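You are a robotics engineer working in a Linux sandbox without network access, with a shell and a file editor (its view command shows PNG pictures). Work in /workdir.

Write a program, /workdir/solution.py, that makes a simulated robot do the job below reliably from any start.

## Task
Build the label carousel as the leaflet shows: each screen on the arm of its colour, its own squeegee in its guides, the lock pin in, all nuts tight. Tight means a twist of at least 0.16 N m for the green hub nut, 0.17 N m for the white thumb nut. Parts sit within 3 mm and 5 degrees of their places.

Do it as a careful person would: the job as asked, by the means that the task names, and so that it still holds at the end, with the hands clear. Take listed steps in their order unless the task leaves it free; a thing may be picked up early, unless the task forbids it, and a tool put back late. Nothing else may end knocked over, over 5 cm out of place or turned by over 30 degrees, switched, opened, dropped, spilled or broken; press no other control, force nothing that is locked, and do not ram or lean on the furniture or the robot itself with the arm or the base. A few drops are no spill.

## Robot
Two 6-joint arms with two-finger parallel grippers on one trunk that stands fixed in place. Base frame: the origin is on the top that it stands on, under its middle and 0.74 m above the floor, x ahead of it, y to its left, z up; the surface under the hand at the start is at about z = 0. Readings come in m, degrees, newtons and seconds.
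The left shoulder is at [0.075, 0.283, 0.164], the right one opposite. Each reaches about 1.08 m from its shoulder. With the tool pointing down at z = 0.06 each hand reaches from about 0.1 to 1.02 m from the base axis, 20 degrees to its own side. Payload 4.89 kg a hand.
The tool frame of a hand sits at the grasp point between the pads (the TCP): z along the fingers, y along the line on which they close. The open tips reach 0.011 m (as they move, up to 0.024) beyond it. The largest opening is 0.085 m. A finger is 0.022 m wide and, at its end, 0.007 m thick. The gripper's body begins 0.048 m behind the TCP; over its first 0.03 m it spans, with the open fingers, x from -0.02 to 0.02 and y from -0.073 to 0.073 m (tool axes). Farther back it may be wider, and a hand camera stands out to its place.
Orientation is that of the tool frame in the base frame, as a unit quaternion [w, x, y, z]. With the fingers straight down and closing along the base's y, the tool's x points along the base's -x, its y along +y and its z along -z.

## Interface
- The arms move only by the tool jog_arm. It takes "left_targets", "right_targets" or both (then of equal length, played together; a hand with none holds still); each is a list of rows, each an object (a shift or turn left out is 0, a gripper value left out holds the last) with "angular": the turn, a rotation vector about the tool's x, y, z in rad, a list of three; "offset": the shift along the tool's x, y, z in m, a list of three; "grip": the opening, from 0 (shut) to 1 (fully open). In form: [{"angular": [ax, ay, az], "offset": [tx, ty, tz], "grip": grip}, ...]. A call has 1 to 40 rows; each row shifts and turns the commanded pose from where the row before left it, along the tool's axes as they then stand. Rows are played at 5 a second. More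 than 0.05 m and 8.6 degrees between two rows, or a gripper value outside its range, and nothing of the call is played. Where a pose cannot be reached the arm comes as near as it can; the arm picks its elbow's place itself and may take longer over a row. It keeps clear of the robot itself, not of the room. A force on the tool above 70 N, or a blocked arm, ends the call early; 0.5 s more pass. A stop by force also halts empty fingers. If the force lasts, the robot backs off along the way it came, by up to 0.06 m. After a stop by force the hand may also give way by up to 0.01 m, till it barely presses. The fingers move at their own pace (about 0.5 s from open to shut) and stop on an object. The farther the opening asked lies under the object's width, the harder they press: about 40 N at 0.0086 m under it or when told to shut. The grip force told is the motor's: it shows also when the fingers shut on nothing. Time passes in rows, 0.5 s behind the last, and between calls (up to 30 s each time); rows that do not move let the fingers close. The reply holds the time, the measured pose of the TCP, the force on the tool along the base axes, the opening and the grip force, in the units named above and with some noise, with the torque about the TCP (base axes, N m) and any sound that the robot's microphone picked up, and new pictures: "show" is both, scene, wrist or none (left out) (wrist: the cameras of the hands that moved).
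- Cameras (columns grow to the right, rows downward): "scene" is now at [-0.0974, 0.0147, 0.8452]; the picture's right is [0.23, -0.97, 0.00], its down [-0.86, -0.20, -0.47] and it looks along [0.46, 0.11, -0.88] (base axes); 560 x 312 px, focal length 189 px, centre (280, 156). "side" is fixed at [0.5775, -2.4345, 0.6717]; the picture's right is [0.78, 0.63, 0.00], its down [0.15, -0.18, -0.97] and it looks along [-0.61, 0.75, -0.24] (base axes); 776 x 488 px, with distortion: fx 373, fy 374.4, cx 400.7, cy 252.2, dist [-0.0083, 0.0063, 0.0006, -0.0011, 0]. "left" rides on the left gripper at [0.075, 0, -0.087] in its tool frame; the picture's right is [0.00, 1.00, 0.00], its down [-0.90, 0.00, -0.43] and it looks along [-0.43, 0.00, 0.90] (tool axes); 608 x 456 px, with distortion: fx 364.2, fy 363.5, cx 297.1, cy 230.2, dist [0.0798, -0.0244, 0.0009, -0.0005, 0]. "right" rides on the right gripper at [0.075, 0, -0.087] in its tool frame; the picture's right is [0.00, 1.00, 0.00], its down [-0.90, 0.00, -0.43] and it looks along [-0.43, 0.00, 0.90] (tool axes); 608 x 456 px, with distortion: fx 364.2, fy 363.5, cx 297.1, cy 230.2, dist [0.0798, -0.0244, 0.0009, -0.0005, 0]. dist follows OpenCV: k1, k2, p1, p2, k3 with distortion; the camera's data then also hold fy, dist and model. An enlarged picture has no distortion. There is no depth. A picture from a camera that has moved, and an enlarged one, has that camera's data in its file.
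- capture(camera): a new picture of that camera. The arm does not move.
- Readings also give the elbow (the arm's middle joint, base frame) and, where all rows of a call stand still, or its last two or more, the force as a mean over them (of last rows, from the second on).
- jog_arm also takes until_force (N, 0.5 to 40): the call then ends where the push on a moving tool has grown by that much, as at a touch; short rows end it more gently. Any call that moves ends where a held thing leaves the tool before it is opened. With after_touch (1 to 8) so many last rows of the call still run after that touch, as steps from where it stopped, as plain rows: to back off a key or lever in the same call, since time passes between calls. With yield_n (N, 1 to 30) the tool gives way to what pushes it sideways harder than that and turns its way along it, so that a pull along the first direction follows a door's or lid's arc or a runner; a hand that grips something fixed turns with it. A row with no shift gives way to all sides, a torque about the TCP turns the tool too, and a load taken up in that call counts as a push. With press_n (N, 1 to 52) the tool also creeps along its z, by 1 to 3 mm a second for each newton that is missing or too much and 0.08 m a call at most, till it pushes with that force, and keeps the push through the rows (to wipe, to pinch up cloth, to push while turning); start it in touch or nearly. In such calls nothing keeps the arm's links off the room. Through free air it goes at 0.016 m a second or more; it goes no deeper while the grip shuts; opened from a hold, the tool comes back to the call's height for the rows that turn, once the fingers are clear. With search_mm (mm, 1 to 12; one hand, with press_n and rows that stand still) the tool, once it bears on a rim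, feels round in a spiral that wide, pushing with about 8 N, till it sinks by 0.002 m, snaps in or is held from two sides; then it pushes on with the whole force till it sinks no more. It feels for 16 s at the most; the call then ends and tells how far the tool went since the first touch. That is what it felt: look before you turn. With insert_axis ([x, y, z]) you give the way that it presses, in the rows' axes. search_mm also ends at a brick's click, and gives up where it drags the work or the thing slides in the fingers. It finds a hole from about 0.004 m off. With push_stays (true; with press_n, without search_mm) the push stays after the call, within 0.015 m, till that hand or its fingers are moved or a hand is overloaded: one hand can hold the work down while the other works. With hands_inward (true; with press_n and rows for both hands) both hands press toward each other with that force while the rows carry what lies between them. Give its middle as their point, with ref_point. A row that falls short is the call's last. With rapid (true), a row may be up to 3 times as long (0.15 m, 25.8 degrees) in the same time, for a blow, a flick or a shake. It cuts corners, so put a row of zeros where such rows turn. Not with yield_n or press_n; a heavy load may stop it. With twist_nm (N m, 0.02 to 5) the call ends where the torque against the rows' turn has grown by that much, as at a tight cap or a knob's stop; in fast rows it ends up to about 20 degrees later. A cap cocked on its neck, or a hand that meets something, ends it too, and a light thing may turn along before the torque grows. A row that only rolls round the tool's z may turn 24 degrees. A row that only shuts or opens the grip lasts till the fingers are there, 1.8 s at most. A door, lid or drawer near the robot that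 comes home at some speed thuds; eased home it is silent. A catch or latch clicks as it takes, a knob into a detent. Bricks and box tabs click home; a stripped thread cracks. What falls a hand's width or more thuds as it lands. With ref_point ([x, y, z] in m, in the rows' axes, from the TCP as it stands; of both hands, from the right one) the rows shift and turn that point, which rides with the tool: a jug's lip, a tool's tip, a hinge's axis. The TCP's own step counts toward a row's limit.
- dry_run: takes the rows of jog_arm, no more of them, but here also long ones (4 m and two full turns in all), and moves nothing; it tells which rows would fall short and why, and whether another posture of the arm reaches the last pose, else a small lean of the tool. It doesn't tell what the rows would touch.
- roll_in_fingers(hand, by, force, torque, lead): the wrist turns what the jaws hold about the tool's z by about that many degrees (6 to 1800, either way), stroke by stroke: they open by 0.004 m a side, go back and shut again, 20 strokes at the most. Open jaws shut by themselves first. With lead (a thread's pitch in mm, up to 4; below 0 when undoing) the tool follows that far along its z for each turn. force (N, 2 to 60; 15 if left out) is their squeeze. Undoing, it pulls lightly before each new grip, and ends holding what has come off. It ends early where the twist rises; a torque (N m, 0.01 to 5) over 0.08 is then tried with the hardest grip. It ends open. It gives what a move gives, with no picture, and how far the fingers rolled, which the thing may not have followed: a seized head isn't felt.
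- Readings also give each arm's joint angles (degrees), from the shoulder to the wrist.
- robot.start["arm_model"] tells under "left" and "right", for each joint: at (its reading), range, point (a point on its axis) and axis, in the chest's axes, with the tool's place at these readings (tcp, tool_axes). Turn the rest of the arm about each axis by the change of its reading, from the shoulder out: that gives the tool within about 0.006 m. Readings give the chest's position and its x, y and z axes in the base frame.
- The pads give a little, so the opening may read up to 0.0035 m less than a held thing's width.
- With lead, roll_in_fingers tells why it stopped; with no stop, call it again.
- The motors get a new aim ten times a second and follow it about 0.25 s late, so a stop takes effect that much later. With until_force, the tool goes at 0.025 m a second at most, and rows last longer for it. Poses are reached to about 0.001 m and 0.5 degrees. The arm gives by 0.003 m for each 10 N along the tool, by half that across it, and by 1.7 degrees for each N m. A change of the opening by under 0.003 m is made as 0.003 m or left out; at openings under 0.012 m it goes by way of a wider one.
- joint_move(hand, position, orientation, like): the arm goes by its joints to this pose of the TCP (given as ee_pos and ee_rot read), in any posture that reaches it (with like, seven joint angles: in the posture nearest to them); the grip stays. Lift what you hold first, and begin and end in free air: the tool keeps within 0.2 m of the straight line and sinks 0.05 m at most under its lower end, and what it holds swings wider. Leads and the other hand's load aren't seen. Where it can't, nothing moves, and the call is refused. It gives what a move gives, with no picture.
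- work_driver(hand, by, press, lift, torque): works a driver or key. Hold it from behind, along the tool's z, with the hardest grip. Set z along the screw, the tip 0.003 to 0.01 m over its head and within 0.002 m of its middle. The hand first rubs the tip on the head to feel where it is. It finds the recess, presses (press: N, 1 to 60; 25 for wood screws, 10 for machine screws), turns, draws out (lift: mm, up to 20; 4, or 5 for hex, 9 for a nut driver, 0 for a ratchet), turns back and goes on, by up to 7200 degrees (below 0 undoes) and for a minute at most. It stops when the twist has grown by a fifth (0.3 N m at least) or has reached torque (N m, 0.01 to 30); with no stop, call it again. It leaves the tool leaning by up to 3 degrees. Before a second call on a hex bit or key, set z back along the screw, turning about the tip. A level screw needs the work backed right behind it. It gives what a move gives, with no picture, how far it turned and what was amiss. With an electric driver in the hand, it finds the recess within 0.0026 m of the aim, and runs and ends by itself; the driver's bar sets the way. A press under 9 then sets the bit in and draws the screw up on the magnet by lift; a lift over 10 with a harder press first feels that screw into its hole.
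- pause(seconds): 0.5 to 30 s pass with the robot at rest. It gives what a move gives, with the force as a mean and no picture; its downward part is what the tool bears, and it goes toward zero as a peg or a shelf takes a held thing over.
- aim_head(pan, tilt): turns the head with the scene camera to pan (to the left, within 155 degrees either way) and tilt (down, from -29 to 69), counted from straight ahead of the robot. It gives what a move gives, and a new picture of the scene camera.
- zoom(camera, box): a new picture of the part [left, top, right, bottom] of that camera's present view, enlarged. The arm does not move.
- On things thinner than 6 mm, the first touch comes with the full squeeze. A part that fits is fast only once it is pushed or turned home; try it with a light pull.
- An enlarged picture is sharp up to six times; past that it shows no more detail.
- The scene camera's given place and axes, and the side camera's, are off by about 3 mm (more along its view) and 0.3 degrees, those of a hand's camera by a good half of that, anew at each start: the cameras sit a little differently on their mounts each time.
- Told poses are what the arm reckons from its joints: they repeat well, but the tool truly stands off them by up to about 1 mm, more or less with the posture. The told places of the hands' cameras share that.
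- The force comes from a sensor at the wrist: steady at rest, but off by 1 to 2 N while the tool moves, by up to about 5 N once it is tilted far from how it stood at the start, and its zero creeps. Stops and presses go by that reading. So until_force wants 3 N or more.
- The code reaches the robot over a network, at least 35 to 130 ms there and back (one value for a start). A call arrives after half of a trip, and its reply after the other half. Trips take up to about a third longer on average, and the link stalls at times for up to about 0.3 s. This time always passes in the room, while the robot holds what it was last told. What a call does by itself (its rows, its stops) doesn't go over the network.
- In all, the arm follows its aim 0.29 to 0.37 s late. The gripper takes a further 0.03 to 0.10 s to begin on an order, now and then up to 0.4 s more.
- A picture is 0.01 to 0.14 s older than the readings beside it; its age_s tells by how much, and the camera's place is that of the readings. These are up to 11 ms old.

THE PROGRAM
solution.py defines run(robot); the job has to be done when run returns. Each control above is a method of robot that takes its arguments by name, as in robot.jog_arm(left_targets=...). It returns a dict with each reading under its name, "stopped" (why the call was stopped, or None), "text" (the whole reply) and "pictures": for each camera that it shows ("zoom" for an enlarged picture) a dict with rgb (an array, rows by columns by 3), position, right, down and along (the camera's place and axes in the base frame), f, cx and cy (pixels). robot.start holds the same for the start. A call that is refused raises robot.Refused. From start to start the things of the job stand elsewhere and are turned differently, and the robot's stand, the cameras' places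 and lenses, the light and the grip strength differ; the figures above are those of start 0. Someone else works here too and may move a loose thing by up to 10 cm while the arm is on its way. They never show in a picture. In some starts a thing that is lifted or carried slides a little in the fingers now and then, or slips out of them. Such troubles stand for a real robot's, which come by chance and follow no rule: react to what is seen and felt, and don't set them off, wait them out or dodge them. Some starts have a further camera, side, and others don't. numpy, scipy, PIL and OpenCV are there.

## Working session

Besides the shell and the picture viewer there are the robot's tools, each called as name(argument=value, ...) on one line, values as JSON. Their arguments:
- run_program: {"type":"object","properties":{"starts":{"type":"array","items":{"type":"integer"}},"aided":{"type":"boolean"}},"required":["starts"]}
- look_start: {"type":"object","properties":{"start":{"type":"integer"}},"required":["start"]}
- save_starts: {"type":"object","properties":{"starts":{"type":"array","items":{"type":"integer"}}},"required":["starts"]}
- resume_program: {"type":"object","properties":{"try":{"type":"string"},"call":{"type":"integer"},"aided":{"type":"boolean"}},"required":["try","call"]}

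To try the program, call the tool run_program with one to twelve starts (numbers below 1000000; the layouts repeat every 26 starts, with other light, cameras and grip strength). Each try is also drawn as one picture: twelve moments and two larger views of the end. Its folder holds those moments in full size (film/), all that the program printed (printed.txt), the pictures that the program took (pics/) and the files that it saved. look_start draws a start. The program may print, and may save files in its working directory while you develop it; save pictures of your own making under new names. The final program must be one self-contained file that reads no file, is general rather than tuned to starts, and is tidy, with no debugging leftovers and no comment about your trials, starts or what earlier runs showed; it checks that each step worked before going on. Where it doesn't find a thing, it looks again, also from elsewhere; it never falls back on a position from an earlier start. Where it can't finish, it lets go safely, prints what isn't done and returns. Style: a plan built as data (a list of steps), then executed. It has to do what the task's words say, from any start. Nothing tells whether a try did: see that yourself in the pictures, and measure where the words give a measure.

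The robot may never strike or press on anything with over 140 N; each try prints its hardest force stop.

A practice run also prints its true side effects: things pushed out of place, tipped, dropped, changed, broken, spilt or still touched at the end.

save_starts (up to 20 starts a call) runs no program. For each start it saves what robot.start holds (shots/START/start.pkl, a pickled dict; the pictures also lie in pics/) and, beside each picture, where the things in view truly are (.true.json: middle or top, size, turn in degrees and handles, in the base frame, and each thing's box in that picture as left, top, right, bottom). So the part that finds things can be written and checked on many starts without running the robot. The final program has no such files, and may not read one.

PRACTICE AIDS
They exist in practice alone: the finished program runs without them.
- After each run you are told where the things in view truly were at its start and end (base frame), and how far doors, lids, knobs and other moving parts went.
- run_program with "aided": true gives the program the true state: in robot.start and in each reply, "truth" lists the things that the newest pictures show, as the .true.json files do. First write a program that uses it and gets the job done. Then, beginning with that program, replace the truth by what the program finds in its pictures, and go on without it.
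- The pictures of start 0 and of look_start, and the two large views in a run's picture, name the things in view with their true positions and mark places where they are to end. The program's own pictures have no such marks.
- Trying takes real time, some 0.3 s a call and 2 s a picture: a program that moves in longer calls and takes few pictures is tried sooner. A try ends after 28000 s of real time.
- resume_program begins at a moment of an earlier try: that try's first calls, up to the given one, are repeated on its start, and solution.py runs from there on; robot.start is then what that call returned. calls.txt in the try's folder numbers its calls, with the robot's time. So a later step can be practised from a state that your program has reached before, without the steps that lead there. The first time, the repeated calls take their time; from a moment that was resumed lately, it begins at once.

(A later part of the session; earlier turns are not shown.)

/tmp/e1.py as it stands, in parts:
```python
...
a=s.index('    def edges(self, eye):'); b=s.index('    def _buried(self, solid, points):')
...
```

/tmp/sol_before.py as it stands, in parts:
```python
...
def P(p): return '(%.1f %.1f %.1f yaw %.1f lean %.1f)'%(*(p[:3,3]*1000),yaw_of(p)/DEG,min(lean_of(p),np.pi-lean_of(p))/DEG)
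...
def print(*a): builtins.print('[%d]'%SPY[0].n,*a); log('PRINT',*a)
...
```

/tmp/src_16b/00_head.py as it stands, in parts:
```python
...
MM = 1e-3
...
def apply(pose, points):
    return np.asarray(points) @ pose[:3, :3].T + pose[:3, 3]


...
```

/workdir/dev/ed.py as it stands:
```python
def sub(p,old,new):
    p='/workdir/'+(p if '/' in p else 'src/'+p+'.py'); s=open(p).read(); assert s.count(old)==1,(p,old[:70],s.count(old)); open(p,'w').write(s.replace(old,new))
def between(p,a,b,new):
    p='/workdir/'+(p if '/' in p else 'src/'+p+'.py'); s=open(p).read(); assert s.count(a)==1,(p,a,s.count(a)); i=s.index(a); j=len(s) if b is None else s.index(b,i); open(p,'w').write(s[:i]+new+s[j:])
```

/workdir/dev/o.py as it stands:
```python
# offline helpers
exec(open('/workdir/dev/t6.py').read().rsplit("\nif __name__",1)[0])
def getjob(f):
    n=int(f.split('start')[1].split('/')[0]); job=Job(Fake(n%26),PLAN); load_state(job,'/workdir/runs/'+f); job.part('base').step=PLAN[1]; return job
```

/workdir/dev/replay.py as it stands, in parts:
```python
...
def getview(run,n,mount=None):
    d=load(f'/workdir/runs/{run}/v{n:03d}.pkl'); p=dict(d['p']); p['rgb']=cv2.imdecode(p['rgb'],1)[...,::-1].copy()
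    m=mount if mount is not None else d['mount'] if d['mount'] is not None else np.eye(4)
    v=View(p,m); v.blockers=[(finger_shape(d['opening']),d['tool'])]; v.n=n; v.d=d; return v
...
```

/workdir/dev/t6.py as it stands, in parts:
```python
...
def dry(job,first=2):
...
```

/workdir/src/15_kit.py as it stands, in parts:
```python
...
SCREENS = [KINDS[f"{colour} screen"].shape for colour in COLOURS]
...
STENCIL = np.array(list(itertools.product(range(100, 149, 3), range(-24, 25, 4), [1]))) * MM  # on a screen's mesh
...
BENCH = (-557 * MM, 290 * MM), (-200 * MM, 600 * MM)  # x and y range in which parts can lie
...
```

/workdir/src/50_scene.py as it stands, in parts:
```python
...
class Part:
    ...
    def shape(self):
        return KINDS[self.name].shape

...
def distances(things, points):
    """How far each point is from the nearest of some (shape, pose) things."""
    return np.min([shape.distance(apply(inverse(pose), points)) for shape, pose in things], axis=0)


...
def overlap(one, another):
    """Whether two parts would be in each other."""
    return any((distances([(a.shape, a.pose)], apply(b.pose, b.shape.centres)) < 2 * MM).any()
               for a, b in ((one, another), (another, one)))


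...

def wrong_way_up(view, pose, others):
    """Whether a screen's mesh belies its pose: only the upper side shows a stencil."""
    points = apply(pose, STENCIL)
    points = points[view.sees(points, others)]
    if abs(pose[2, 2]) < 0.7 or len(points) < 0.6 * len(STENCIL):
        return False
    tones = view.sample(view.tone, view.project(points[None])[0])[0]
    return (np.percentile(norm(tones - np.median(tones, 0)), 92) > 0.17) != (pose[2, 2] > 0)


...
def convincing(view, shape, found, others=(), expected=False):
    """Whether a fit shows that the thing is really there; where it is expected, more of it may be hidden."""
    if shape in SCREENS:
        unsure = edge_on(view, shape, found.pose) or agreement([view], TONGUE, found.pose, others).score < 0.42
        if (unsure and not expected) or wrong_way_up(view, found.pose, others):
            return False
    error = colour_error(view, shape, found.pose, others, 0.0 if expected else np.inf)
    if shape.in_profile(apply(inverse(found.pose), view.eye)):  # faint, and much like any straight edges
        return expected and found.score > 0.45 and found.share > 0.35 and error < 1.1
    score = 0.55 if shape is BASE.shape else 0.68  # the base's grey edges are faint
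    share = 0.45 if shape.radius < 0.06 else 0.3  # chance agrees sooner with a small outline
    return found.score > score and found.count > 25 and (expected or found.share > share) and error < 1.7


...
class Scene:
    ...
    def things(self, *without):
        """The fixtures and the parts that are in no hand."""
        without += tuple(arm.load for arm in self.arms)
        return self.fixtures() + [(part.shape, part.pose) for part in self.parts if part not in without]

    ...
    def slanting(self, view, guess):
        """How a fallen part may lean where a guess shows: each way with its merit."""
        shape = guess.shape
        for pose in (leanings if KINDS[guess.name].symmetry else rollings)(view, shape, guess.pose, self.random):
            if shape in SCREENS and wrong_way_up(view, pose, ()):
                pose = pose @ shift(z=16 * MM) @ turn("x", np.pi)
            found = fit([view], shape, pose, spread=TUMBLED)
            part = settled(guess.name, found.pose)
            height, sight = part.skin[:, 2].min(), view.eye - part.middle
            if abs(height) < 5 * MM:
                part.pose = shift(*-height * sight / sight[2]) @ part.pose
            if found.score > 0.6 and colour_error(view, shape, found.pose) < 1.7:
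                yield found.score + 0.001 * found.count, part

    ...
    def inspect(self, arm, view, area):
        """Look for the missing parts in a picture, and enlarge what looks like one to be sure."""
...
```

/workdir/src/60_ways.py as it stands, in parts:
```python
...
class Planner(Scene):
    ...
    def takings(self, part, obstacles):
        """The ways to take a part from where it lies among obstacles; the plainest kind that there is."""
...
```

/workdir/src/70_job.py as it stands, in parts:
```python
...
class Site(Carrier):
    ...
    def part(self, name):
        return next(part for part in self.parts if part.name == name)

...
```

View /tmp/m.png

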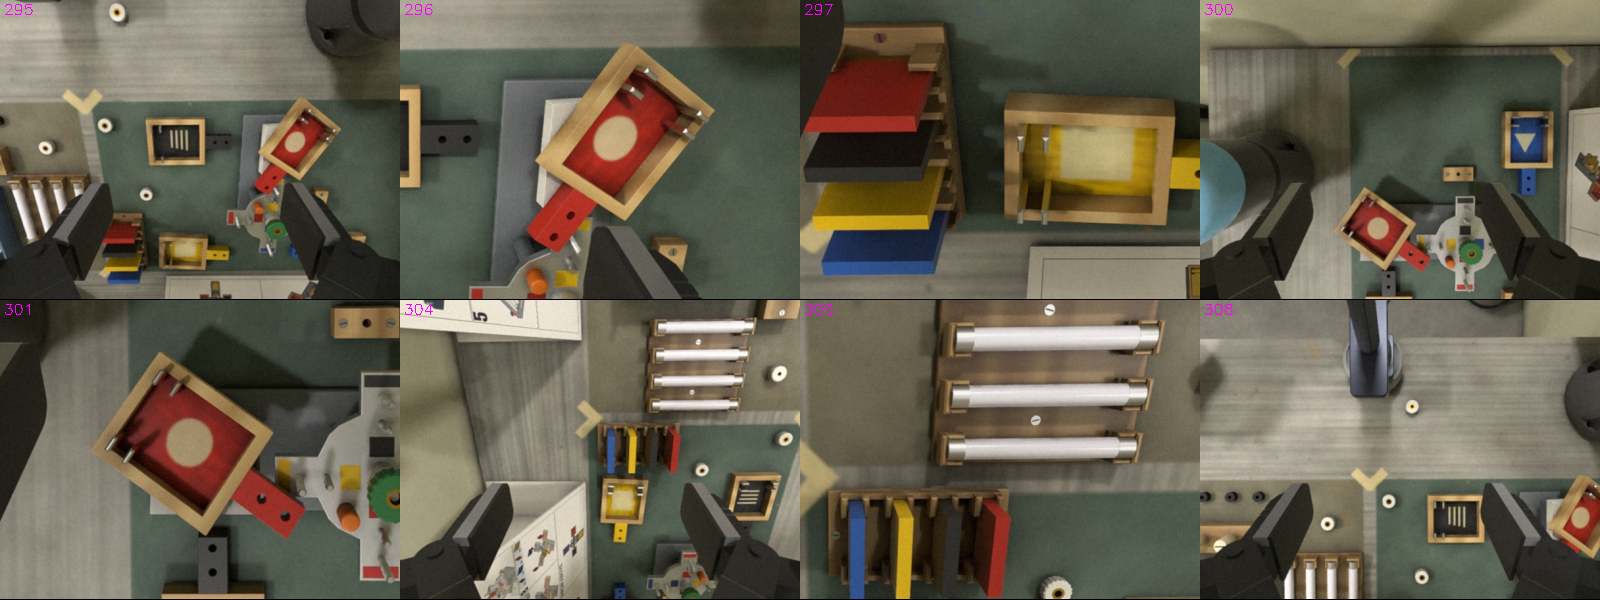

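```bash
cd /workdir && cat > /tmp/e14.py <<'EOF'
exec(open('/workdir/dev/ed.py').read())
sub('50_scene','''    return any((distances([(a.shape, a.pose)], apply(b.pose, b.shape.centres)) < 2 * MM).any()
''','''    gap = -3 * MM if one.perched and one.shape in SCREENS else 2 * MM  # a screen may lie on its thin mesh
    return any((distances([(a.shape, a.pose)], apply(b.pose, b.shape.centres)) < gap).any()
''')
sub('50_scene','''def wrong_way_up(view, pose, others):''','''def wrong_way_up(view, pose, others=(), if_hidden=False):''')
sub('50_scene','''len(points) < 0.6 * len(STENCIL):
        return False''','''len(points) < 0.6 * len(STENCIL):
        return if_hidden''')
sub('50_scene','''        if (unsure and not expected) or wrong_way_up(view, found.pose, others):
''','''        unlikely = found.pose[2, 2] < -0.7 and not expected
        if (unsure and not expected) or wrong_way_up(view, found.pose, others, unlikely):
''')
sub('50_scene','wrong_way_up(view, pose, ())','wrong_way_up(view, pose)')
EOF
python /tmp/e14.py; python dev/lint.py;  export OMP_NUM_THREADS=1; cat > /tmp/p12.py <<'EOF'
exec(open("/workdir/dev/o.py").read())
R,name='057_start232','red screen'
for n in (295,300,311,335):
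    job=getjob('053_start232/state_9.pkl'); s=job.part(name); job.parts.remove(s); job.fallen.add(name)
    class A:
        def look(self,p): return getview(R,n+1)
    job.inspect(A(),getview(R,n),apply(job.room,[[*k,0] for k in zip(*BENCH)])[:,:2])
    s=[p for p in job.parts if p.name==name]; print(n,[P(p.pose) for p in s],s and len(job.takings(s[0],job.things(s[0]))))
print(dry(job,9))
EOF
timeout 300 python /tmp/p12.py
```

```text
undefined set()
unknown attrs {('self', 'name')}
unused {'_', 'run'}
long []
295 ['(362.4 265.1 68.9 yaw 145.6 lean 10.5)'] 6
300 ['(361.6 265.3 68.6 yaw 145.6 lean 10.2)'] 6
311 ['(362.6 265.6 69.0 yaw 145.7 lean 10.8)'] 6
335 ['(361.0 263.9 68.6 yaw 145.5 lean 10.5)'] 6
['h0.51 l39', '<redS r0.2>', '<tn r0.6>', 'sll', 'sll', 'sll', 'sll', 'v7/13']
```

```bash
cd /workdir && wc -l src/* && grep -n "note" src/*.py | head -80
```

```text
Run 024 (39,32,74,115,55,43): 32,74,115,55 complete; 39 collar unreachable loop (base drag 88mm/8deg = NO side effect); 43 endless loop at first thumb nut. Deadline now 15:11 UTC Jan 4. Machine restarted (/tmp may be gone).
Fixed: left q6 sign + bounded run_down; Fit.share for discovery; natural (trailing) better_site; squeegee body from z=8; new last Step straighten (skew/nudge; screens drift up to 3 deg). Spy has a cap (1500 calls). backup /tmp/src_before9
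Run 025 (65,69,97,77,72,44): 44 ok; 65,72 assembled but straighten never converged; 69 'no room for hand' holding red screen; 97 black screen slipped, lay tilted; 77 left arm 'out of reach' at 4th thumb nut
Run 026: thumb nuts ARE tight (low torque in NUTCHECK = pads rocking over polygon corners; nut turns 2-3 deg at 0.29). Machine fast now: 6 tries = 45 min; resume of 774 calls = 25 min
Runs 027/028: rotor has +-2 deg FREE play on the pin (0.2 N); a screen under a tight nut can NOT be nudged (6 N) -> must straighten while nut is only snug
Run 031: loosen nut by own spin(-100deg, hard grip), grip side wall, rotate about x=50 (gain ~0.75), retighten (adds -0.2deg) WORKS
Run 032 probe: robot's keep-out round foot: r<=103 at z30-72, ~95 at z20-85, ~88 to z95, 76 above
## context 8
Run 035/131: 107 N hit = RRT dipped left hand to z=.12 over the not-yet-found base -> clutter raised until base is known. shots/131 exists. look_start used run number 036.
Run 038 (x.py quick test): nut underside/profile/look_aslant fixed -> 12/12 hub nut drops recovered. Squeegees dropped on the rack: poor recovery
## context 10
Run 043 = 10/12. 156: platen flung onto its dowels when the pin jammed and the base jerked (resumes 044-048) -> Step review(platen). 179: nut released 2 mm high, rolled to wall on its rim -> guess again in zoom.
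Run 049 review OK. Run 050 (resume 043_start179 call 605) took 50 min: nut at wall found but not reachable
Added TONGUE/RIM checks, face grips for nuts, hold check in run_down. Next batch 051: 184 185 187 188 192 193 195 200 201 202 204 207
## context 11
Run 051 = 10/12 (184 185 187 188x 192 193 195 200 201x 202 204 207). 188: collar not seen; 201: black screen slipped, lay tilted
   102 src/00_head.py
   161 src/10_shapes.py
   148 src/15_kit.py
   264 src/20_arm.py
   167 src/30_vision.py
   194 src/35_find.py
   148 src/40_hands.py
   543 src/50_scene.py
   194 src/60_ways.py
   152 src/65_carry.py
   582 src/70_job.py
    44 src/90_plan.py
  2699 total
src/50_scene.py:521:            self.note("round", found, part, views)
src/65_carry.py:85:        self.note("held", found, arm, view)
src/65_carry.py:116:        self.note("way", way)
src/65_carry.py:132:        self.note("way", way)
src/70_job.py:233:                self.note("way", way)
src/70_job.py:247:        self.note("host", found, host, views)
src/70_job.py:285:            self.note("lower", arm, home)
src/70_job.py:312:            self.note("lower", arm, tool)
src/70_job.py:336:            self.note("spin", angle / DEG, stopped, arm.moment, arm.force)
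src/70_job.py:381:            self.note("placed", found, part, view, target)
src/70_job.py:560:            self.note("centre", angle / DEG)
src/70_job.py:581:    def note(self, *a):
```

```bash
cd /workdir && cat dev/build.py dev/lint.py dev/log.py dev/r1.py && ls runs | tail -10
```

```text
import glob,sys
src=''.join(open(f).read() for f in sorted(glob.glob('/workdir/src/*.py')))
for f in sys.argv[1:]: src+='\n\n'+open('/workdir/dev/'+f).read()
open('/workdir/solution.py','w').write(src); compile(src,'s','exec'); print(src.count('\n'),'lines')
# undefined global names, unknown attributes on self, long lines
import ast,builtins,glob,re
src=''.join(open(f).read() for f in sorted(glob.glob('/workdir/src/*.py'))); t=ast.parse(src)
stored={n.id for n in ast.walk(t) if isinstance(n,ast.Name) and isinstance(n.ctx,ast.Store)}|{n.name for n in ast.walk(t) if isinstance(n,(ast.FunctionDef,ast.ClassDef,ast.ExceptHandler))}|{a.arg for a in ast.walk(t) if isinstance(a,ast.arg)}|{(a.asname or a.name) for a in ast.walk(t) if isinstance(a,ast.alias)}
loaded={n.id for n in ast.walk(t) if isinstance(n,ast.Name) and isinstance(n.ctx,ast.Load)}
print('undefined',loaded-stored-set(dir(builtins)))
attrs={n.attr for n in ast.walk(t) if isinstance(n,ast.Attribute) and isinstance(n.ctx,ast.Store)}|{n.name for n in ast.walk(t) if isinstance(n,ast.FunctionDef)}
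used={n.attr for n in ast.walk(t) if isinstance(n,ast.Attribute) and isinstance(n.ctx,ast.Load)}
print('unknown attrs',{(n.value.id,n.attr) for n in ast.walk(t) if isinstance(n,ast.Attribute) and isinstance(n.value,ast.Name) and n.value.id in('self','arm','job') and n.attr not in attrs})
print('unused',{n for n in stored|attrs if n and n not in loaded|used and not n.startswith('__')})
print('long',[(i+1,len(l)) for i,l in enumerate(src.splitlines()) if len(l)>120])
import symtable
def walk(s,top):
    for y in s.get_symbols():
        if y.is_global() and y.is_referenced() and y.get_name() not in top and not hasattr(builtins,y.get_name()): print('unbound',s.get_name(),y.get_name())
    for c in s.get_children(): walk(c,top)
st=symtable.symtable(src,'s','exec'); walk(st,{y.get_name() for y in st.get_symbols() if y.is_assigned() or y.is_imported() or y.is_namespace()})
import pickle,time,traceback,builtins
np.set_printoptions(precision=2,suppress=True,linewidth=220)
def P(p): return '(%.1f %.1f %.1f yaw %.1f lean %.1f)'%(*(p[:3,3]*1000),yaw_of(p)/DEG,min(lean_of(p),np.pi-lean_of(p))/DEG)
def six(p): return untwist(p)*[1e3,1e3,1e3,57.3,57.3,57.3]
class Spy:
    """counts calls, keeps truth"""
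    def __init__(s,robot): s._r=robot; s.start=robot.start; s.n=0; s.truth={}; s.Refused=robot.Refused; s.last=None; s.t=0; s.cap=(1500,3400)
    def __getattr__(s,name):
        f=getattr(s._r,name)
        def g(**k):
            if s.n>s.cap[0] or s.t>s.cap[1]: raise SystemExit('dev cap')
            r=f(**k); s.n+=1; s.last=r; s.t=r.get('t',s.t)
            for t in r.get('truth',[]) or []:
                if 'centre' in t: s.truth[t['name']]=t
            if name!='zoom':
                x=' | '.join(l for l in r['text'].splitlines() if not l.startswith(('left_','right_','chest','t:','head','Played','played','left joints allow','right joints allow')))
                if r.get('stopped') and 'as much as was asked' in r['stopped']: x='touch'
                if x: log('     >',name,{a:b for a,b in k.items() if 'targets' not in a and 'axis' not in a},x[:400])
            return r
        return g
SPY=[None]; LOOKS=[0]
def log(*a):
    with open('log.txt','a') as f: builtins.print('[%d t%.0f c%.0f]'%(SPY[0].n,SPY[0].t,time.process_time()),*a,file=f)
def print(*a): builtins.print('[%d]'%SPY[0].n,*a); log('PRINT',*a)
_look=Arm.look
def look(self,points=None):
    v=_look(self,points); v.n=SPY[0].n
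    p=dict(SPY[0].last['pictures']['zoom']); p['rgb']=cv2.imencode('.jpg',p['rgb'][...,::-1],[1,97,cv2.IMWRITE_JPEG_SAMPLING_FACTOR,cv2.IMWRITE_JPEG_SAMPLING_FACTOR_444])[1]
    pickle.dump(dict(p=p,mount=self.mount,tool=self.pose,opening=self.opening,side=self.side,truth=SPY[0].last.get('truth'),load=self.load and (self.load.name,self.load_pose)),open('v%03d.pkl'%v.n,'wb'))
    return v
Arm.look=look
def overlay(name,view,shape,pose,others=()):
    im=np.ascontiguousarray(view.rgb[...,::-1]); m=match_edges(view,shape,pose,MM,others)
    if m:
        for Q,w in zip(view.project(m.points)[0],inliers(m,max(0.8*MM,2*m.pixel))):
            cv2.circle(im,tuple(int(round(c*16)) for c in Q),16,(0,255,0) if w>0.4 else (0,0,255),-1,cv2.LINE_AA,4)
    cv2.imwrite('o%03d_%s.jpg'%(view.n,name.replace(' ','_')),im)
def note(self,what,*a):
    if what=='way':
        w=a[0]; log('WAY',w.part.name,w.arm.side,'cost %.2f'%w.cost,'pick',P(w.start@w.grasp.tool),'place',P(w.goal@w.grasp.tool))
    elif what=='held':
        f,arm,v=a; c=arm.pose@shift(z=0.015); log('  held score %.2f n %.0f'%(f.score,f.count),'change in tool',six(inverse(c)@f.pose@inverse(arm.pose@arm.load_pose)@c),'opening %.1f'%(arm.opening*1e3)); overlay('held',v,arm.load.shape,f.pose)
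    elif what=='host':
        f,host,vs=a; log('  host',host.name,'score %.2f n %.0f'%(f.score,f.count),P(f.pose),'change',six(inverse(host.pose)@f.pose),len(vs),'views')
        for v in vs: overlay('host',v,host.shape,f.pose,self.things(host))
    elif what=='lower':
        arm,home=a; log('  lower off',(arm.pose[:3,3]-home[:3,3])*1e3,'F',arm.force,'M',arm.moment,'open %.1f'%(arm.opening*1e3))
    elif what=='placed':
        f,part,v,tg=a; log('  placed',part.name,'score %.2f n %.0f'%(f.score,f.count),P(f.pose),'target',P(tg)); overlay('placed',v,part.shape,f.pose,self.things(part))
    elif what=='round':
        f,part,vs=a; log('  round',part.name,'score %.2f share %.2f'%(f.score,f.share),part.middle*1e3,part.pose[2,:3],'borne',self.borne(part,self.things()),[v.n for v in vs])
    elif what=='home': pickle.dump((a[0],[(x.load and self.parts.index(x.load),x.load_pose,x.grasp) for x in self.arms]),open('home.pkl','wb')); save_state(self,'home')
    else: log(what,*a)
Job.note=note
_conv=convincing
def convincing(view,shape,found,others=(),expected=False):
    ok=_conv(view,shape,found,others,expected); name=[k for k in KINDS if KINDS[k].shape is shape][0]
    log('  check',name,P(found.pose),'score %.2f n %.0f col %.2f'%(found.score,found.count,colour_error(view,shape,found.pose,others)),'OK' if ok else 'no')
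    overlay(name,view,shape,found.pose,others); return ok
_skew=Job.skew
def skew(self,s):
    a=_skew(self,s); log('SKEW',s.name,'%.2f'%(a/DEG)); return a
Job.skew=skew
_cal=calibrate
def calibrate(views,shape,pose):
    m,f=_cal(views,shape,pose); log('mount',six(m),'rack',P(f.pose),'score %.2f'%f.score,len(views)); return m,f
def save_state(job,tag):
    pickle.dump(dict(v=2,room=job.room,parts=[(p.name,p.pose,None,p.step and [s is p.step for s in PLAN].index(True)) for p in job.parts],mounts=[a.mount for a in job.arms],leaflets=job.leaflets),open('state_%s.pkl'%tag,'wb')); log('STATE',tag)
def load_state(job,f):
    s=pickle.load(open(f,'rb')); job.room=s['room']; job.leaflets=s.get('leaflets',[LEAFLET_STAND])
    old='v' not in s; job.parts=[Part(n,p,None if k is None else next(s for s in PLAN[k+(old and k>=8):] if s.part==n)) for n,p,r,k in s['parts']]
    for a,m in zip(job.arms,s['mounts']): a.mount=m
def resumed(robot,start,state=None,call=0):
    """job from a resumed moment"""
    s0=pickle.load(open('/workdir/shots/%d/start.pkl'%(start%26),'rb')); s=dict(robot.start)
    s['arm_model']=s0['arm_model']; s['pictures']=s0['pictures']; s.setdefault('chest position',s0['chest position'])
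    robot=SPY[0]=Spy(robot); robot.start=s; robot.n=call
    if 'left_ee_pos' not in s: s.update({k:v for k,v in robot.pause(seconds=0.5).items() if k!='pictures'})
    job=Job(robot,PLAN)
    if state: load_state(job,'/workdir/runs/'+state)
    return robot,job
def show(arm,what=''): log(what,P(arm.pose),'open %.1f'%(arm.opening*1e3),'F',arm.force,'M',np.round(arm.moment,3).tolist(),'q6 %.0f'%(arm.joints[5]/DEG))
def steps(job,first,last=99):
    try:
        for i,step in enumerate(PLAN):
            if first<=i<=last:
                save_state(job,i)
                if not job.attempt(step): print('FAILED',i,step.part); break
        save_state(job,'end')
    except Exception: print(traceback.format_exc())
def holding(job,run):
    home,loads=pickle.load(open('/workdir/runs/%s/home.pkl'%run,'rb'))
    for a,(k,p,w) in zip(job.arms,loads):
        if k is not None: a.load,a.load_pose,a.grasp=job.parts[k],p,w; return a,home
def run(robot):
    robot=SPY[0]=Spy(robot)
    job=Job(robot,PLAN); steps(job,0); job.attempt(LAST); log('END')
053_start220
053_start223
053_start225
053_start227
053_start229
053_start232
054_start209
055_start225
056_start215
057_start232
```

```bash
cd /workdir && cp -r src /workdir/dev/src_with_notes && cat src/00_head.py src/90_plan.py src/70_job.py | head -420
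```

```text
"""Build the label carousel from its kit with two arms and their hand cameras.

Parts are described as a few boxes and cylinders.  The same description serves to
find them in pictures, to measure them by their edges, and to plan moves round them.
The job itself is the list PLAN near the end of the file.
"""
import itertools
import re
from collections import Counter, namedtuple
from copy import copy
from dataclasses import dataclass
from functools import cache, partial

import cv2
import numpy as np
from scipy import fft
from scipy.spatial.transform import Rotation

MM = 1e-3
DEG = np.pi / 180
UP = np.array([0.0, 0.0, 1.0])


class Trouble(Exception):
    """A step did not go as it should; it may be tried again."""


# ---------------------------------------------------------------- poses (4 x 4 matrices)

def shift(x=0.0, y=0.0, z=0.0):
    pose = np.eye(4)
    pose[:3, 3] = x, y, z
    return pose


def turn(axis, angle):
    """Rotation about the x, y or z axis."""
    i, j = {"x": (1, 2), "y": (2, 0), "z": (0, 1)}[axis]
    pose = np.eye(4)
    pose[i, i] = pose[j, j] = np.cos(angle)
    pose[j, i] = np.sin(angle)
    pose[i, j] = -pose[j, i]
    return pose


def flat(x, y, yaw=0.0, z=0.0):
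    """Pose of something that stands level."""
    return shift(x, y, z) @ turn("z", yaw)


def twist(six):
    """Pose from a shift and a rotation vector."""
    pose = shift(*six[:3])
    pose[:3, :3] = Rotation.from_rotvec(six[3:]).as_matrix()
    return pose


def untwist(pose):
    return np.r_[pose[:3, 3], Rotation.from_matrix(pose[:3, :3]).as_rotvec()]


def inverse(pose):
    back = np.eye(4)
    back[:3, :3] = pose[:3, :3].T
    back[:3, 3] = -pose[:3, :3].T @ pose[:3, 3]
    return back


def apply(pose, points):
    return np.asarray(points) @ pose[:3, :3].T + pose[:3, 3]


def yaw_of(pose):
    return np.arctan2(pose[1, 0], pose[0, 0])


def lean_of(pose):
    """Angle between a pose's z axis and the vertical, upward."""
    return np.arccos(np.clip(pose[2, 2], -1, 1))


def wrap(angle):
    return (angle + np.pi) % (2 * np.pi) - np.pi


def norm(vectors):
    return np.sqrt(np.einsum("...i,...i", vectors, vectors))


def unit(vectors):
    return vectors / np.maximum(norm(vectors), 1e-12)[..., None]


def raised(pose, height):
    return shift(z=height) @ pose


def apart(a, b):
    """Level distance between two poses."""
    return float(norm(a[:2, 3] - b[:2, 3]))


# ---------------------------------------------------------------- the plan

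# The skill, the part, the part that it goes on, its seat in the base's frame, how far above the seat
# it first meets something, how far above the seat it is let go, and a nut's pitch and twist.
Step = namedtuple("Step", "skill part host seat entry short thread", defaults=(None, None, np.eye(4), 0.0, 0.0, None))


def on_arm(colour, x, z):
    return turn("z", COLOURS.index(colour) * np.pi / 2) @ shift(x * MM, 0, z * MM)


PLAN = [
    Step(Job.get_ready),
    Step(Job.set_up, "base"),
    Step(Job.slide_on, "bearing ring", "base", shift(z=46 * MM), 48.5 * MM),
    Step(Job.slide_on, "platen", "base", shift(128 * MM, 0, 46 * MM), 10 * MM),
    Step(Job.slide_on, "rotor", "base", shift(z=54 * MM), 40.5 * MM),
    Step(Job.slide_on, "collar", "rotor", shift(z=74 * MM), 20.5 * MM),
    Step(Job.lock, "lock pin", "rotor", shift(LOCK * MM, LOCK * MM, 62 * MM), 19 * MM, 6 * MM),
    Step(Job.screw_on, "hub nut", "rotor", shift(z=82.5 * MM), 12 * MM, thread=(1.25 * MM, 0.24)),
    Step(Job.review, host="platen"),
    *(Step(Job.slide_on, f"{colour} screen", "rotor", on_arm(colour, 0, 62), 26 * MM) for colour in COLOURS),
    *(Step(Job.screw_on, "thumb nut", f"{colour} screen", on_arm(colour, 60, 78), 10 * MM, thread=(MM, 0.25))
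      for colour in COLOURS),
    *(Step(Job.straighten, host=f"{colour} screen") for colour in COLOURS),
    *(Step(Job.slide_on, f"{colour} squeegee", f"{colour} screen", on_arm(colour, 160.5, 64), 26 * MM, MM)
      for colour in COLOURS),
    Step(Job.centre),
]
LAST = Step(Job.withdraw)
TRIES = 12


def describe(step):
    words = [step.skill.__name__.replace("_", " "), step.part, step.host and f"({step.host})"]
    return " ".join(filter(None, words))


def run(robot):
    job = Job(robot, PLAN)
    undone = list(itertools.dropwhile(job.attempt, PLAN))
    if not job.attempt(LAST):
        undone.append(LAST)
    print("Not done: " + "; ".join(map(describe, undone)) if undone else "The carousel is built.")


# ---------------------------------------------------------------- making way for the carousel

PLAY = 2 * DEG  # so far the locked rotor can turn either way
SAG = 8 * MM  # so far a screen hangs down until its nut is tight


def level(pose):
    return flat(pose[0, 3], pose[1, 3], yaw_of(pose), pose[2, 3])


def slid(before, after):
    """The level motion from one pose to another."""
    return flat(*after[:2, 3], yaw_of(after)) @ inverse(flat(*before[:2, 3], yaw_of(before)))


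def usual_grasp(grasp):
    return grasp.cost < SPARE


def upright_grasp(grasp):
    return usual_grasp(grasp) and grasp.tool[2, 2] < -0.999


def suiting(step):
    """The test for a grasp with which a step's part can be mounted."""
    return upright_grasp if step.thread else usual_grasp


class Site(Carrier):
    """Knows where the parts belong, and keeps the way there free."""

    def __init__(self, robot, plan):
        super().__init__(robot, Counter(step.part for step in plan if step.part))
        self.plan = [step for step in plan if step.part and step.host]
        self.next_site = None  # where the base is about to go

    def part(self, name):
        return next(part for part in self.parts if part.name == name)

    def loose(self):
        return [part for part in self.parts if not part.step]

    def mounted(self):
        return [part for part in self.parts if part.step]

    def remaining(self):
        return [step for step in self.plan if not any(step is part.step for part in self.parts)]

    def target(self, step):
        """Where a step's part belongs, by what is known of the part that it goes on."""
        host = next((part for part in self.mounted() if part.name == step.host), self.part("base"))
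        pose, seat = host.pose if self.next_site is None else self.next_site, inverse(host.step.seat) @ step.seat
        x, y, _ = apply(pose, seat[:3, 3] * [1, 1, 0.5])
        return flat(x, y, yaw_of(pose @ seat), step.seat[2, 3])

    def goals(self, step):
        """The poses in which a step's part may be let go."""
        return [raised(self.target(step), step.short) @ spin for spin in turns(KINDS[step.part].symmetry)]

    def ghosts(self):
        """The parts that are still to be mounted, where they will be."""
        if not self.mounted():
            return []
        base = [] if self.next_site is None else [(BASE.shape, self.next_site)]
        return base + [(KINDS[step.part].shape, self.target(step)) for step in self.remaining()]

    # ---- moving loose parts out of the way

    def move_away(self, part):
        """Lay a loose part down where it is in nobody's way and can be taken for its own step."""
        step = next(step for step in self.remaining() if step.part == part.name)
        self.set_aside(part, self.goals(step), suiting(step), self.ghosts())

    def uncover(self, part):
        """Where a loose part cannot be taken for its neighbours, move one of those away."""
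        if self.takings(part, self.things(part)):
            return
        others = [other for other in self.loose() if other is not part and not other.racked]
        for other in sorted(others, key=lambda other: distances([(other.shape, other.pose)], part.middle))[:4]:
            if self.takings(part, self.things(part, other)) and self.takings(other, self.things(other)):
                return self.move_away(other)

    def awkwardness(self, part, obstacles):
        """How hard a part is to take: 0 with a usual grasp, 1 with a spare one, 2 only just, 3 not at all."""
        return min((2 if grasp.slant else int(grasp.cost / SPARE)
                    for _, _, grasp, _ in self.takings(part, obstacles)), default=3)

    def make_room(self, step):
        """Move away the loose parts that lie on the carousel, or would be harder to take after a step."""
        ghosts = [(KINDS[step.part].shape, self.target(step) @ shift(*off))
                  for off in SAG * np.array([[0, 0, 0], [1, -1, -1], [1, 1, -1]])]
        for part in self.loose():
            if part.name != step.part and not part.racked and distances(ghosts, part.middle) < 0.2:
                staying = self.things(*self.loose())
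                after = self.awkwardness(part, staying + ghosts)
                if part.middle[2] > 50 * MM or (after and after > self.awkwardness(part, staying)):
                    self.uncover(part)
                    self.move_away(part)

    # ---- where the base should stand

    def leeway(self, site):
        """How far the finished carousel keeps from what is fixed, with its base at a site."""
        parts = [(BASE.shape, site)] + [(KINDS[step.part].shape, site @ step.seat) for step in self.plan]
        points = np.vstack([apply(pose, shape.skin(16 * MM)) for shape, pose in parts if shape.radius > 0.035])
        return distances(self.surroundings() + self.fixtures(), points).min()

    def hardship(self, site):
        """How awkward the worst step is with the base at a site; infinite if the carousel cannot be built."""
        built, worst = self.fixtures() + [(BASE.shape, site)], 0.0 if self.leeway(site) > 4 * MM else np.inf
        for step in itertools.takewhile(lambda _: worst < np.inf, self.plan):
            kind, seat = KINDS[step.part], site @ step.seat
            options = list(filter(suiting(step), grasps(kind.shape, kind.rests[0])))
            ways = self.usable(options, [raised(seat, step.short) @ spin for spin in turns(kind.symmetry)], built)
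            worst = max(worst, min((way[0] for way in ways), default=np.inf))
            built.append((kind.shape, seat))
        return worst

    def better_site(self, base):
        """A near site with room to spare, of those to which the base trails when it is drawn by its block."""
        pivot, middle = shift(-0.15), shift(*BASE.shape.middle)
        sites = [level(base.pose) @ pivot @ turn("z", swing * DEG) @ shift(ahead) @ inverse(pivot)
                 for swing in range(-30, 31, 5) for ahead in np.arange(-0.12, 0.22, 0.03)]
        sites = sorted((site for site in sites if self.leeway(site) > 18 * MM),
                       key=lambda site: apart(site @ middle, base.pose @ middle))[:10]
        costs = [self.hardship(site) + 0.05 * rank for rank, site in enumerate(sites)]
        if min(costs, default=np.inf) == np.inf:
            raise Trouble("there is no site with room for the carousel")
        return sites[int(np.argmin(costs))]

    def drag(self, base, site):
        """Slide the base over the bench by its block, after clearing its way."""
        self.next_site = site
        track = [(base.shape, pose) for pose in line(base.pose, site, 10 * MM)]
        for part in self.loose():
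            if distances(track, part.skin).min() < 12 * MM:
                self.uncover(part)
                self.move_away(part)
        self.next_site = None
        way = self.direct(base, [site], usual_grasp)
        if way is None:
            raise Trouble("the base cannot be reached")
        self.seize(way)
        way.arm.feel(site @ inverse(way.arm.load_pose), 4 * MM, 40)
        self.let_go(way.arm)
        self.remeasure(way.arm, base)

    # ---- keeping track of the carousel

    def follow(self, part, pose):
        """Take the carousel along with the base or the rotor, which has been seen at a pose."""
        motion, locked = slid(part.pose, pose), any(other.name == "lock pin" for other in self.mounted())
        together = part.name == "base" or (locked and abs(yaw_of(motion)) > 2 * PLAY)
        under = motion if together else shift(*(pose - part.pose)[:2, 3])
        for other in self.mounted():
            other.pose = (under if other.name in ("base", "platen", "lock pin") else motion) @ other.pose

    def find_carousel(self):
        """Look from high above for the carousel, by its large parts."""
        base, keys = self.part("base"), [part for part in self.mounted() if part.shape.radius > 0.07]
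        above = (aimed(base.pose[:3, 3], 0.5, heading * DEG, 20 * DEG) for heading in range(-135, 181, 45))
        self.adrift = True
        try:
            for view in self.overlook(above):
                for key in sorted(keys, key=lambda part: -part.step.seat[2, 3]):
                    rest, middle = on_ledge(key.rest, key.step.seat[2, 3]), key.middle[:2]
                    for pose in candidates(view, key.shape, rest, middle - 0.15, middle + 0.15, 4):
                        found = fit([view], key.shape, slid(key.pose, pose) @ key.pose, spread=TUMBLED)
                        if abs(yaw_of(slid(key.pose, found.pose))) < 60 * DEG and convincing(view, key.shape, found):
                            return self.follow(key, found.pose)
        finally:
            self.adrift = False


# ---------------------------------------------------------------- putting parts on the carousel

HOVER = 12 * MM  # a part waits this far above the first thing that it can touch
STROKES, LOOSE = 10, 0.9 * MM  # so many strokes at most run a nut down to this far above its seat
EASING = 100 * DEG  # a nut that is turned back this far no longer clamps
SEATED = np.array([3 * MM, 3 * MM, 0.5 * MM, 0.8 * DEG, 0.8 * DEG, 4 * DEG])
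PLACED = np.array([3 * MM, 3 * MM, 4 * MM, 2 * DEG, 2 * DEG, 5 * DEG])


def wall_grasps(screen):
    return [grasp for grasp in grasps(screen.shape, screen.rest) if abs(grasp.tool[1, 3] * grasp.tool[1, 1]) > 0.035]


def round_about(part, heading):
    """Poses of the tool from which its camera looks at a part, beginning at a heading."""
    return (aimed(part.middle, 0.25, heading + k * 70 * DEG, 12 * DEG) for k in range(5))


class Job(Site):
    """The skills that the plan's steps name."""

    def __init__(self, robot, plan):
        super().__init__(robot, plan)
        self.eased = set()  # the nuts that have been loosened for a while

    # ---- what all mounting has in common

    def astray(self, step):
        """The parts that an earlier try has left on a step's seat."""
        middle = apply(self.target(step), KINDS[step.part].shape.middle)
        return [part for part in self.at_hand(step) if norm(part.middle - middle) < 0.03]

    def check_seat(self, step):
        """A part that went missing over its seat may have fallen into place."""
        part = Part(step.part, raised(self.target(step), step.entry / 2 if step.thread else step.short))
        lost = step.part in self.missing() and self.last_seen is not None
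        if lost and norm((part.middle - self.last_seen)[:2]) < 0.06:
            for view in itertools.islice(self.overlook(round_about(part, 0), part.outline), 2):
                found = best_fit([view], part.shape, part.pose, PLACED, others=self.things())
                if convincing(view, part.shape, found, self.things()):
                    return self.parts.append(Part(step.part, found.pose))

    def fetch(self, step):
        """Get a step's part into a hand, with a grasp that will also do for mounting it; tell which arm."""
        for arm in self.arms:
            if arm.load and arm.offers > 0:
                self.check_hold(arm)
                return arm
        self.empty_hands(self.ghosts())
        self.check_seat(step)
        self.search(step)
        self.make_room(step)
        for _ in range(6):
            parts = self.astray(step) or self.at_hand(step)
            way = cheapest(filter(None, (self.direct(part, self.goals(step), suiting(step)) for part in parts)))
            if way:
                self.note("way", way)
                if step.thread and self.astray(step):
                    self.unscrew(way, step.thread[0])
                else:
                    self.take(way)
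                way.arm.offers = 2
                return way.arm
            part = max(parts, key=lambda part: bool(self.takings(part, self.things(part))))
            self.uncover(part)
            self.move_away(part)
        raise Trouble(f"the {step.part} cannot be brought to its place")

    def measure_host(self, host, views, seat):
        found = best_fit(views, host.shape, host.pose, SEATED, shift(*seat), self.things(host))
        self.note("host", found, host, views)
        if found.score < (0.45 if host.name == "base" else 0.6):  # the base's grey edges are faint
            self.find_carousel()
            raise Trouble(f"the {host.name} is not where it was")
        if host.shape not in SCREENS:  # these have play of their own
            self.follow(host, found.pose)
        host.pose = found.pose

    def line_up(self, arm, step):
        """Hover over the seat, measure the host and the load, and tell the tool's pose when the part is home."""
        part, host, goal = arm.load, self.part(step.host), self.place_for(arm, self.goals(step), self.things())
        arm.offers = 0 if goal is None else arm.offers - 1
        if goal is None:
            raise Trouble(f"the {part.name} cannot be mounted as it is held")
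        spin = inverse(raised(self.target(step), step.short)) @ goal
        hover = raised(self.target(step) @ spin @ inverse(arm.load_pose), step.entry + HOVER)
        seat = apply(goal, part.shape.middle * [0.4, 1, 0])
        outlook, views = self.outlook(arm, hover, host, seat), []
        self.travel(arm, outlook)
        self.check_hold(arm)
        if apart(outlook, hover) > MM:
            views.append(arm.look(around(seat, 0.06)))
            views[0].blockers.append((part.shape, arm.pose @ arm.load_pose))
            arm.glide(hover)
            self.check_hold(arm)
        views.append(arm.look(np.vstack([around(seat, 0.03), apply(arm.pose @ arm.load_pose, part.shape.surround)])))
        if not self.measure_load(arm, views[-1]):
            arm.offers = 0
```

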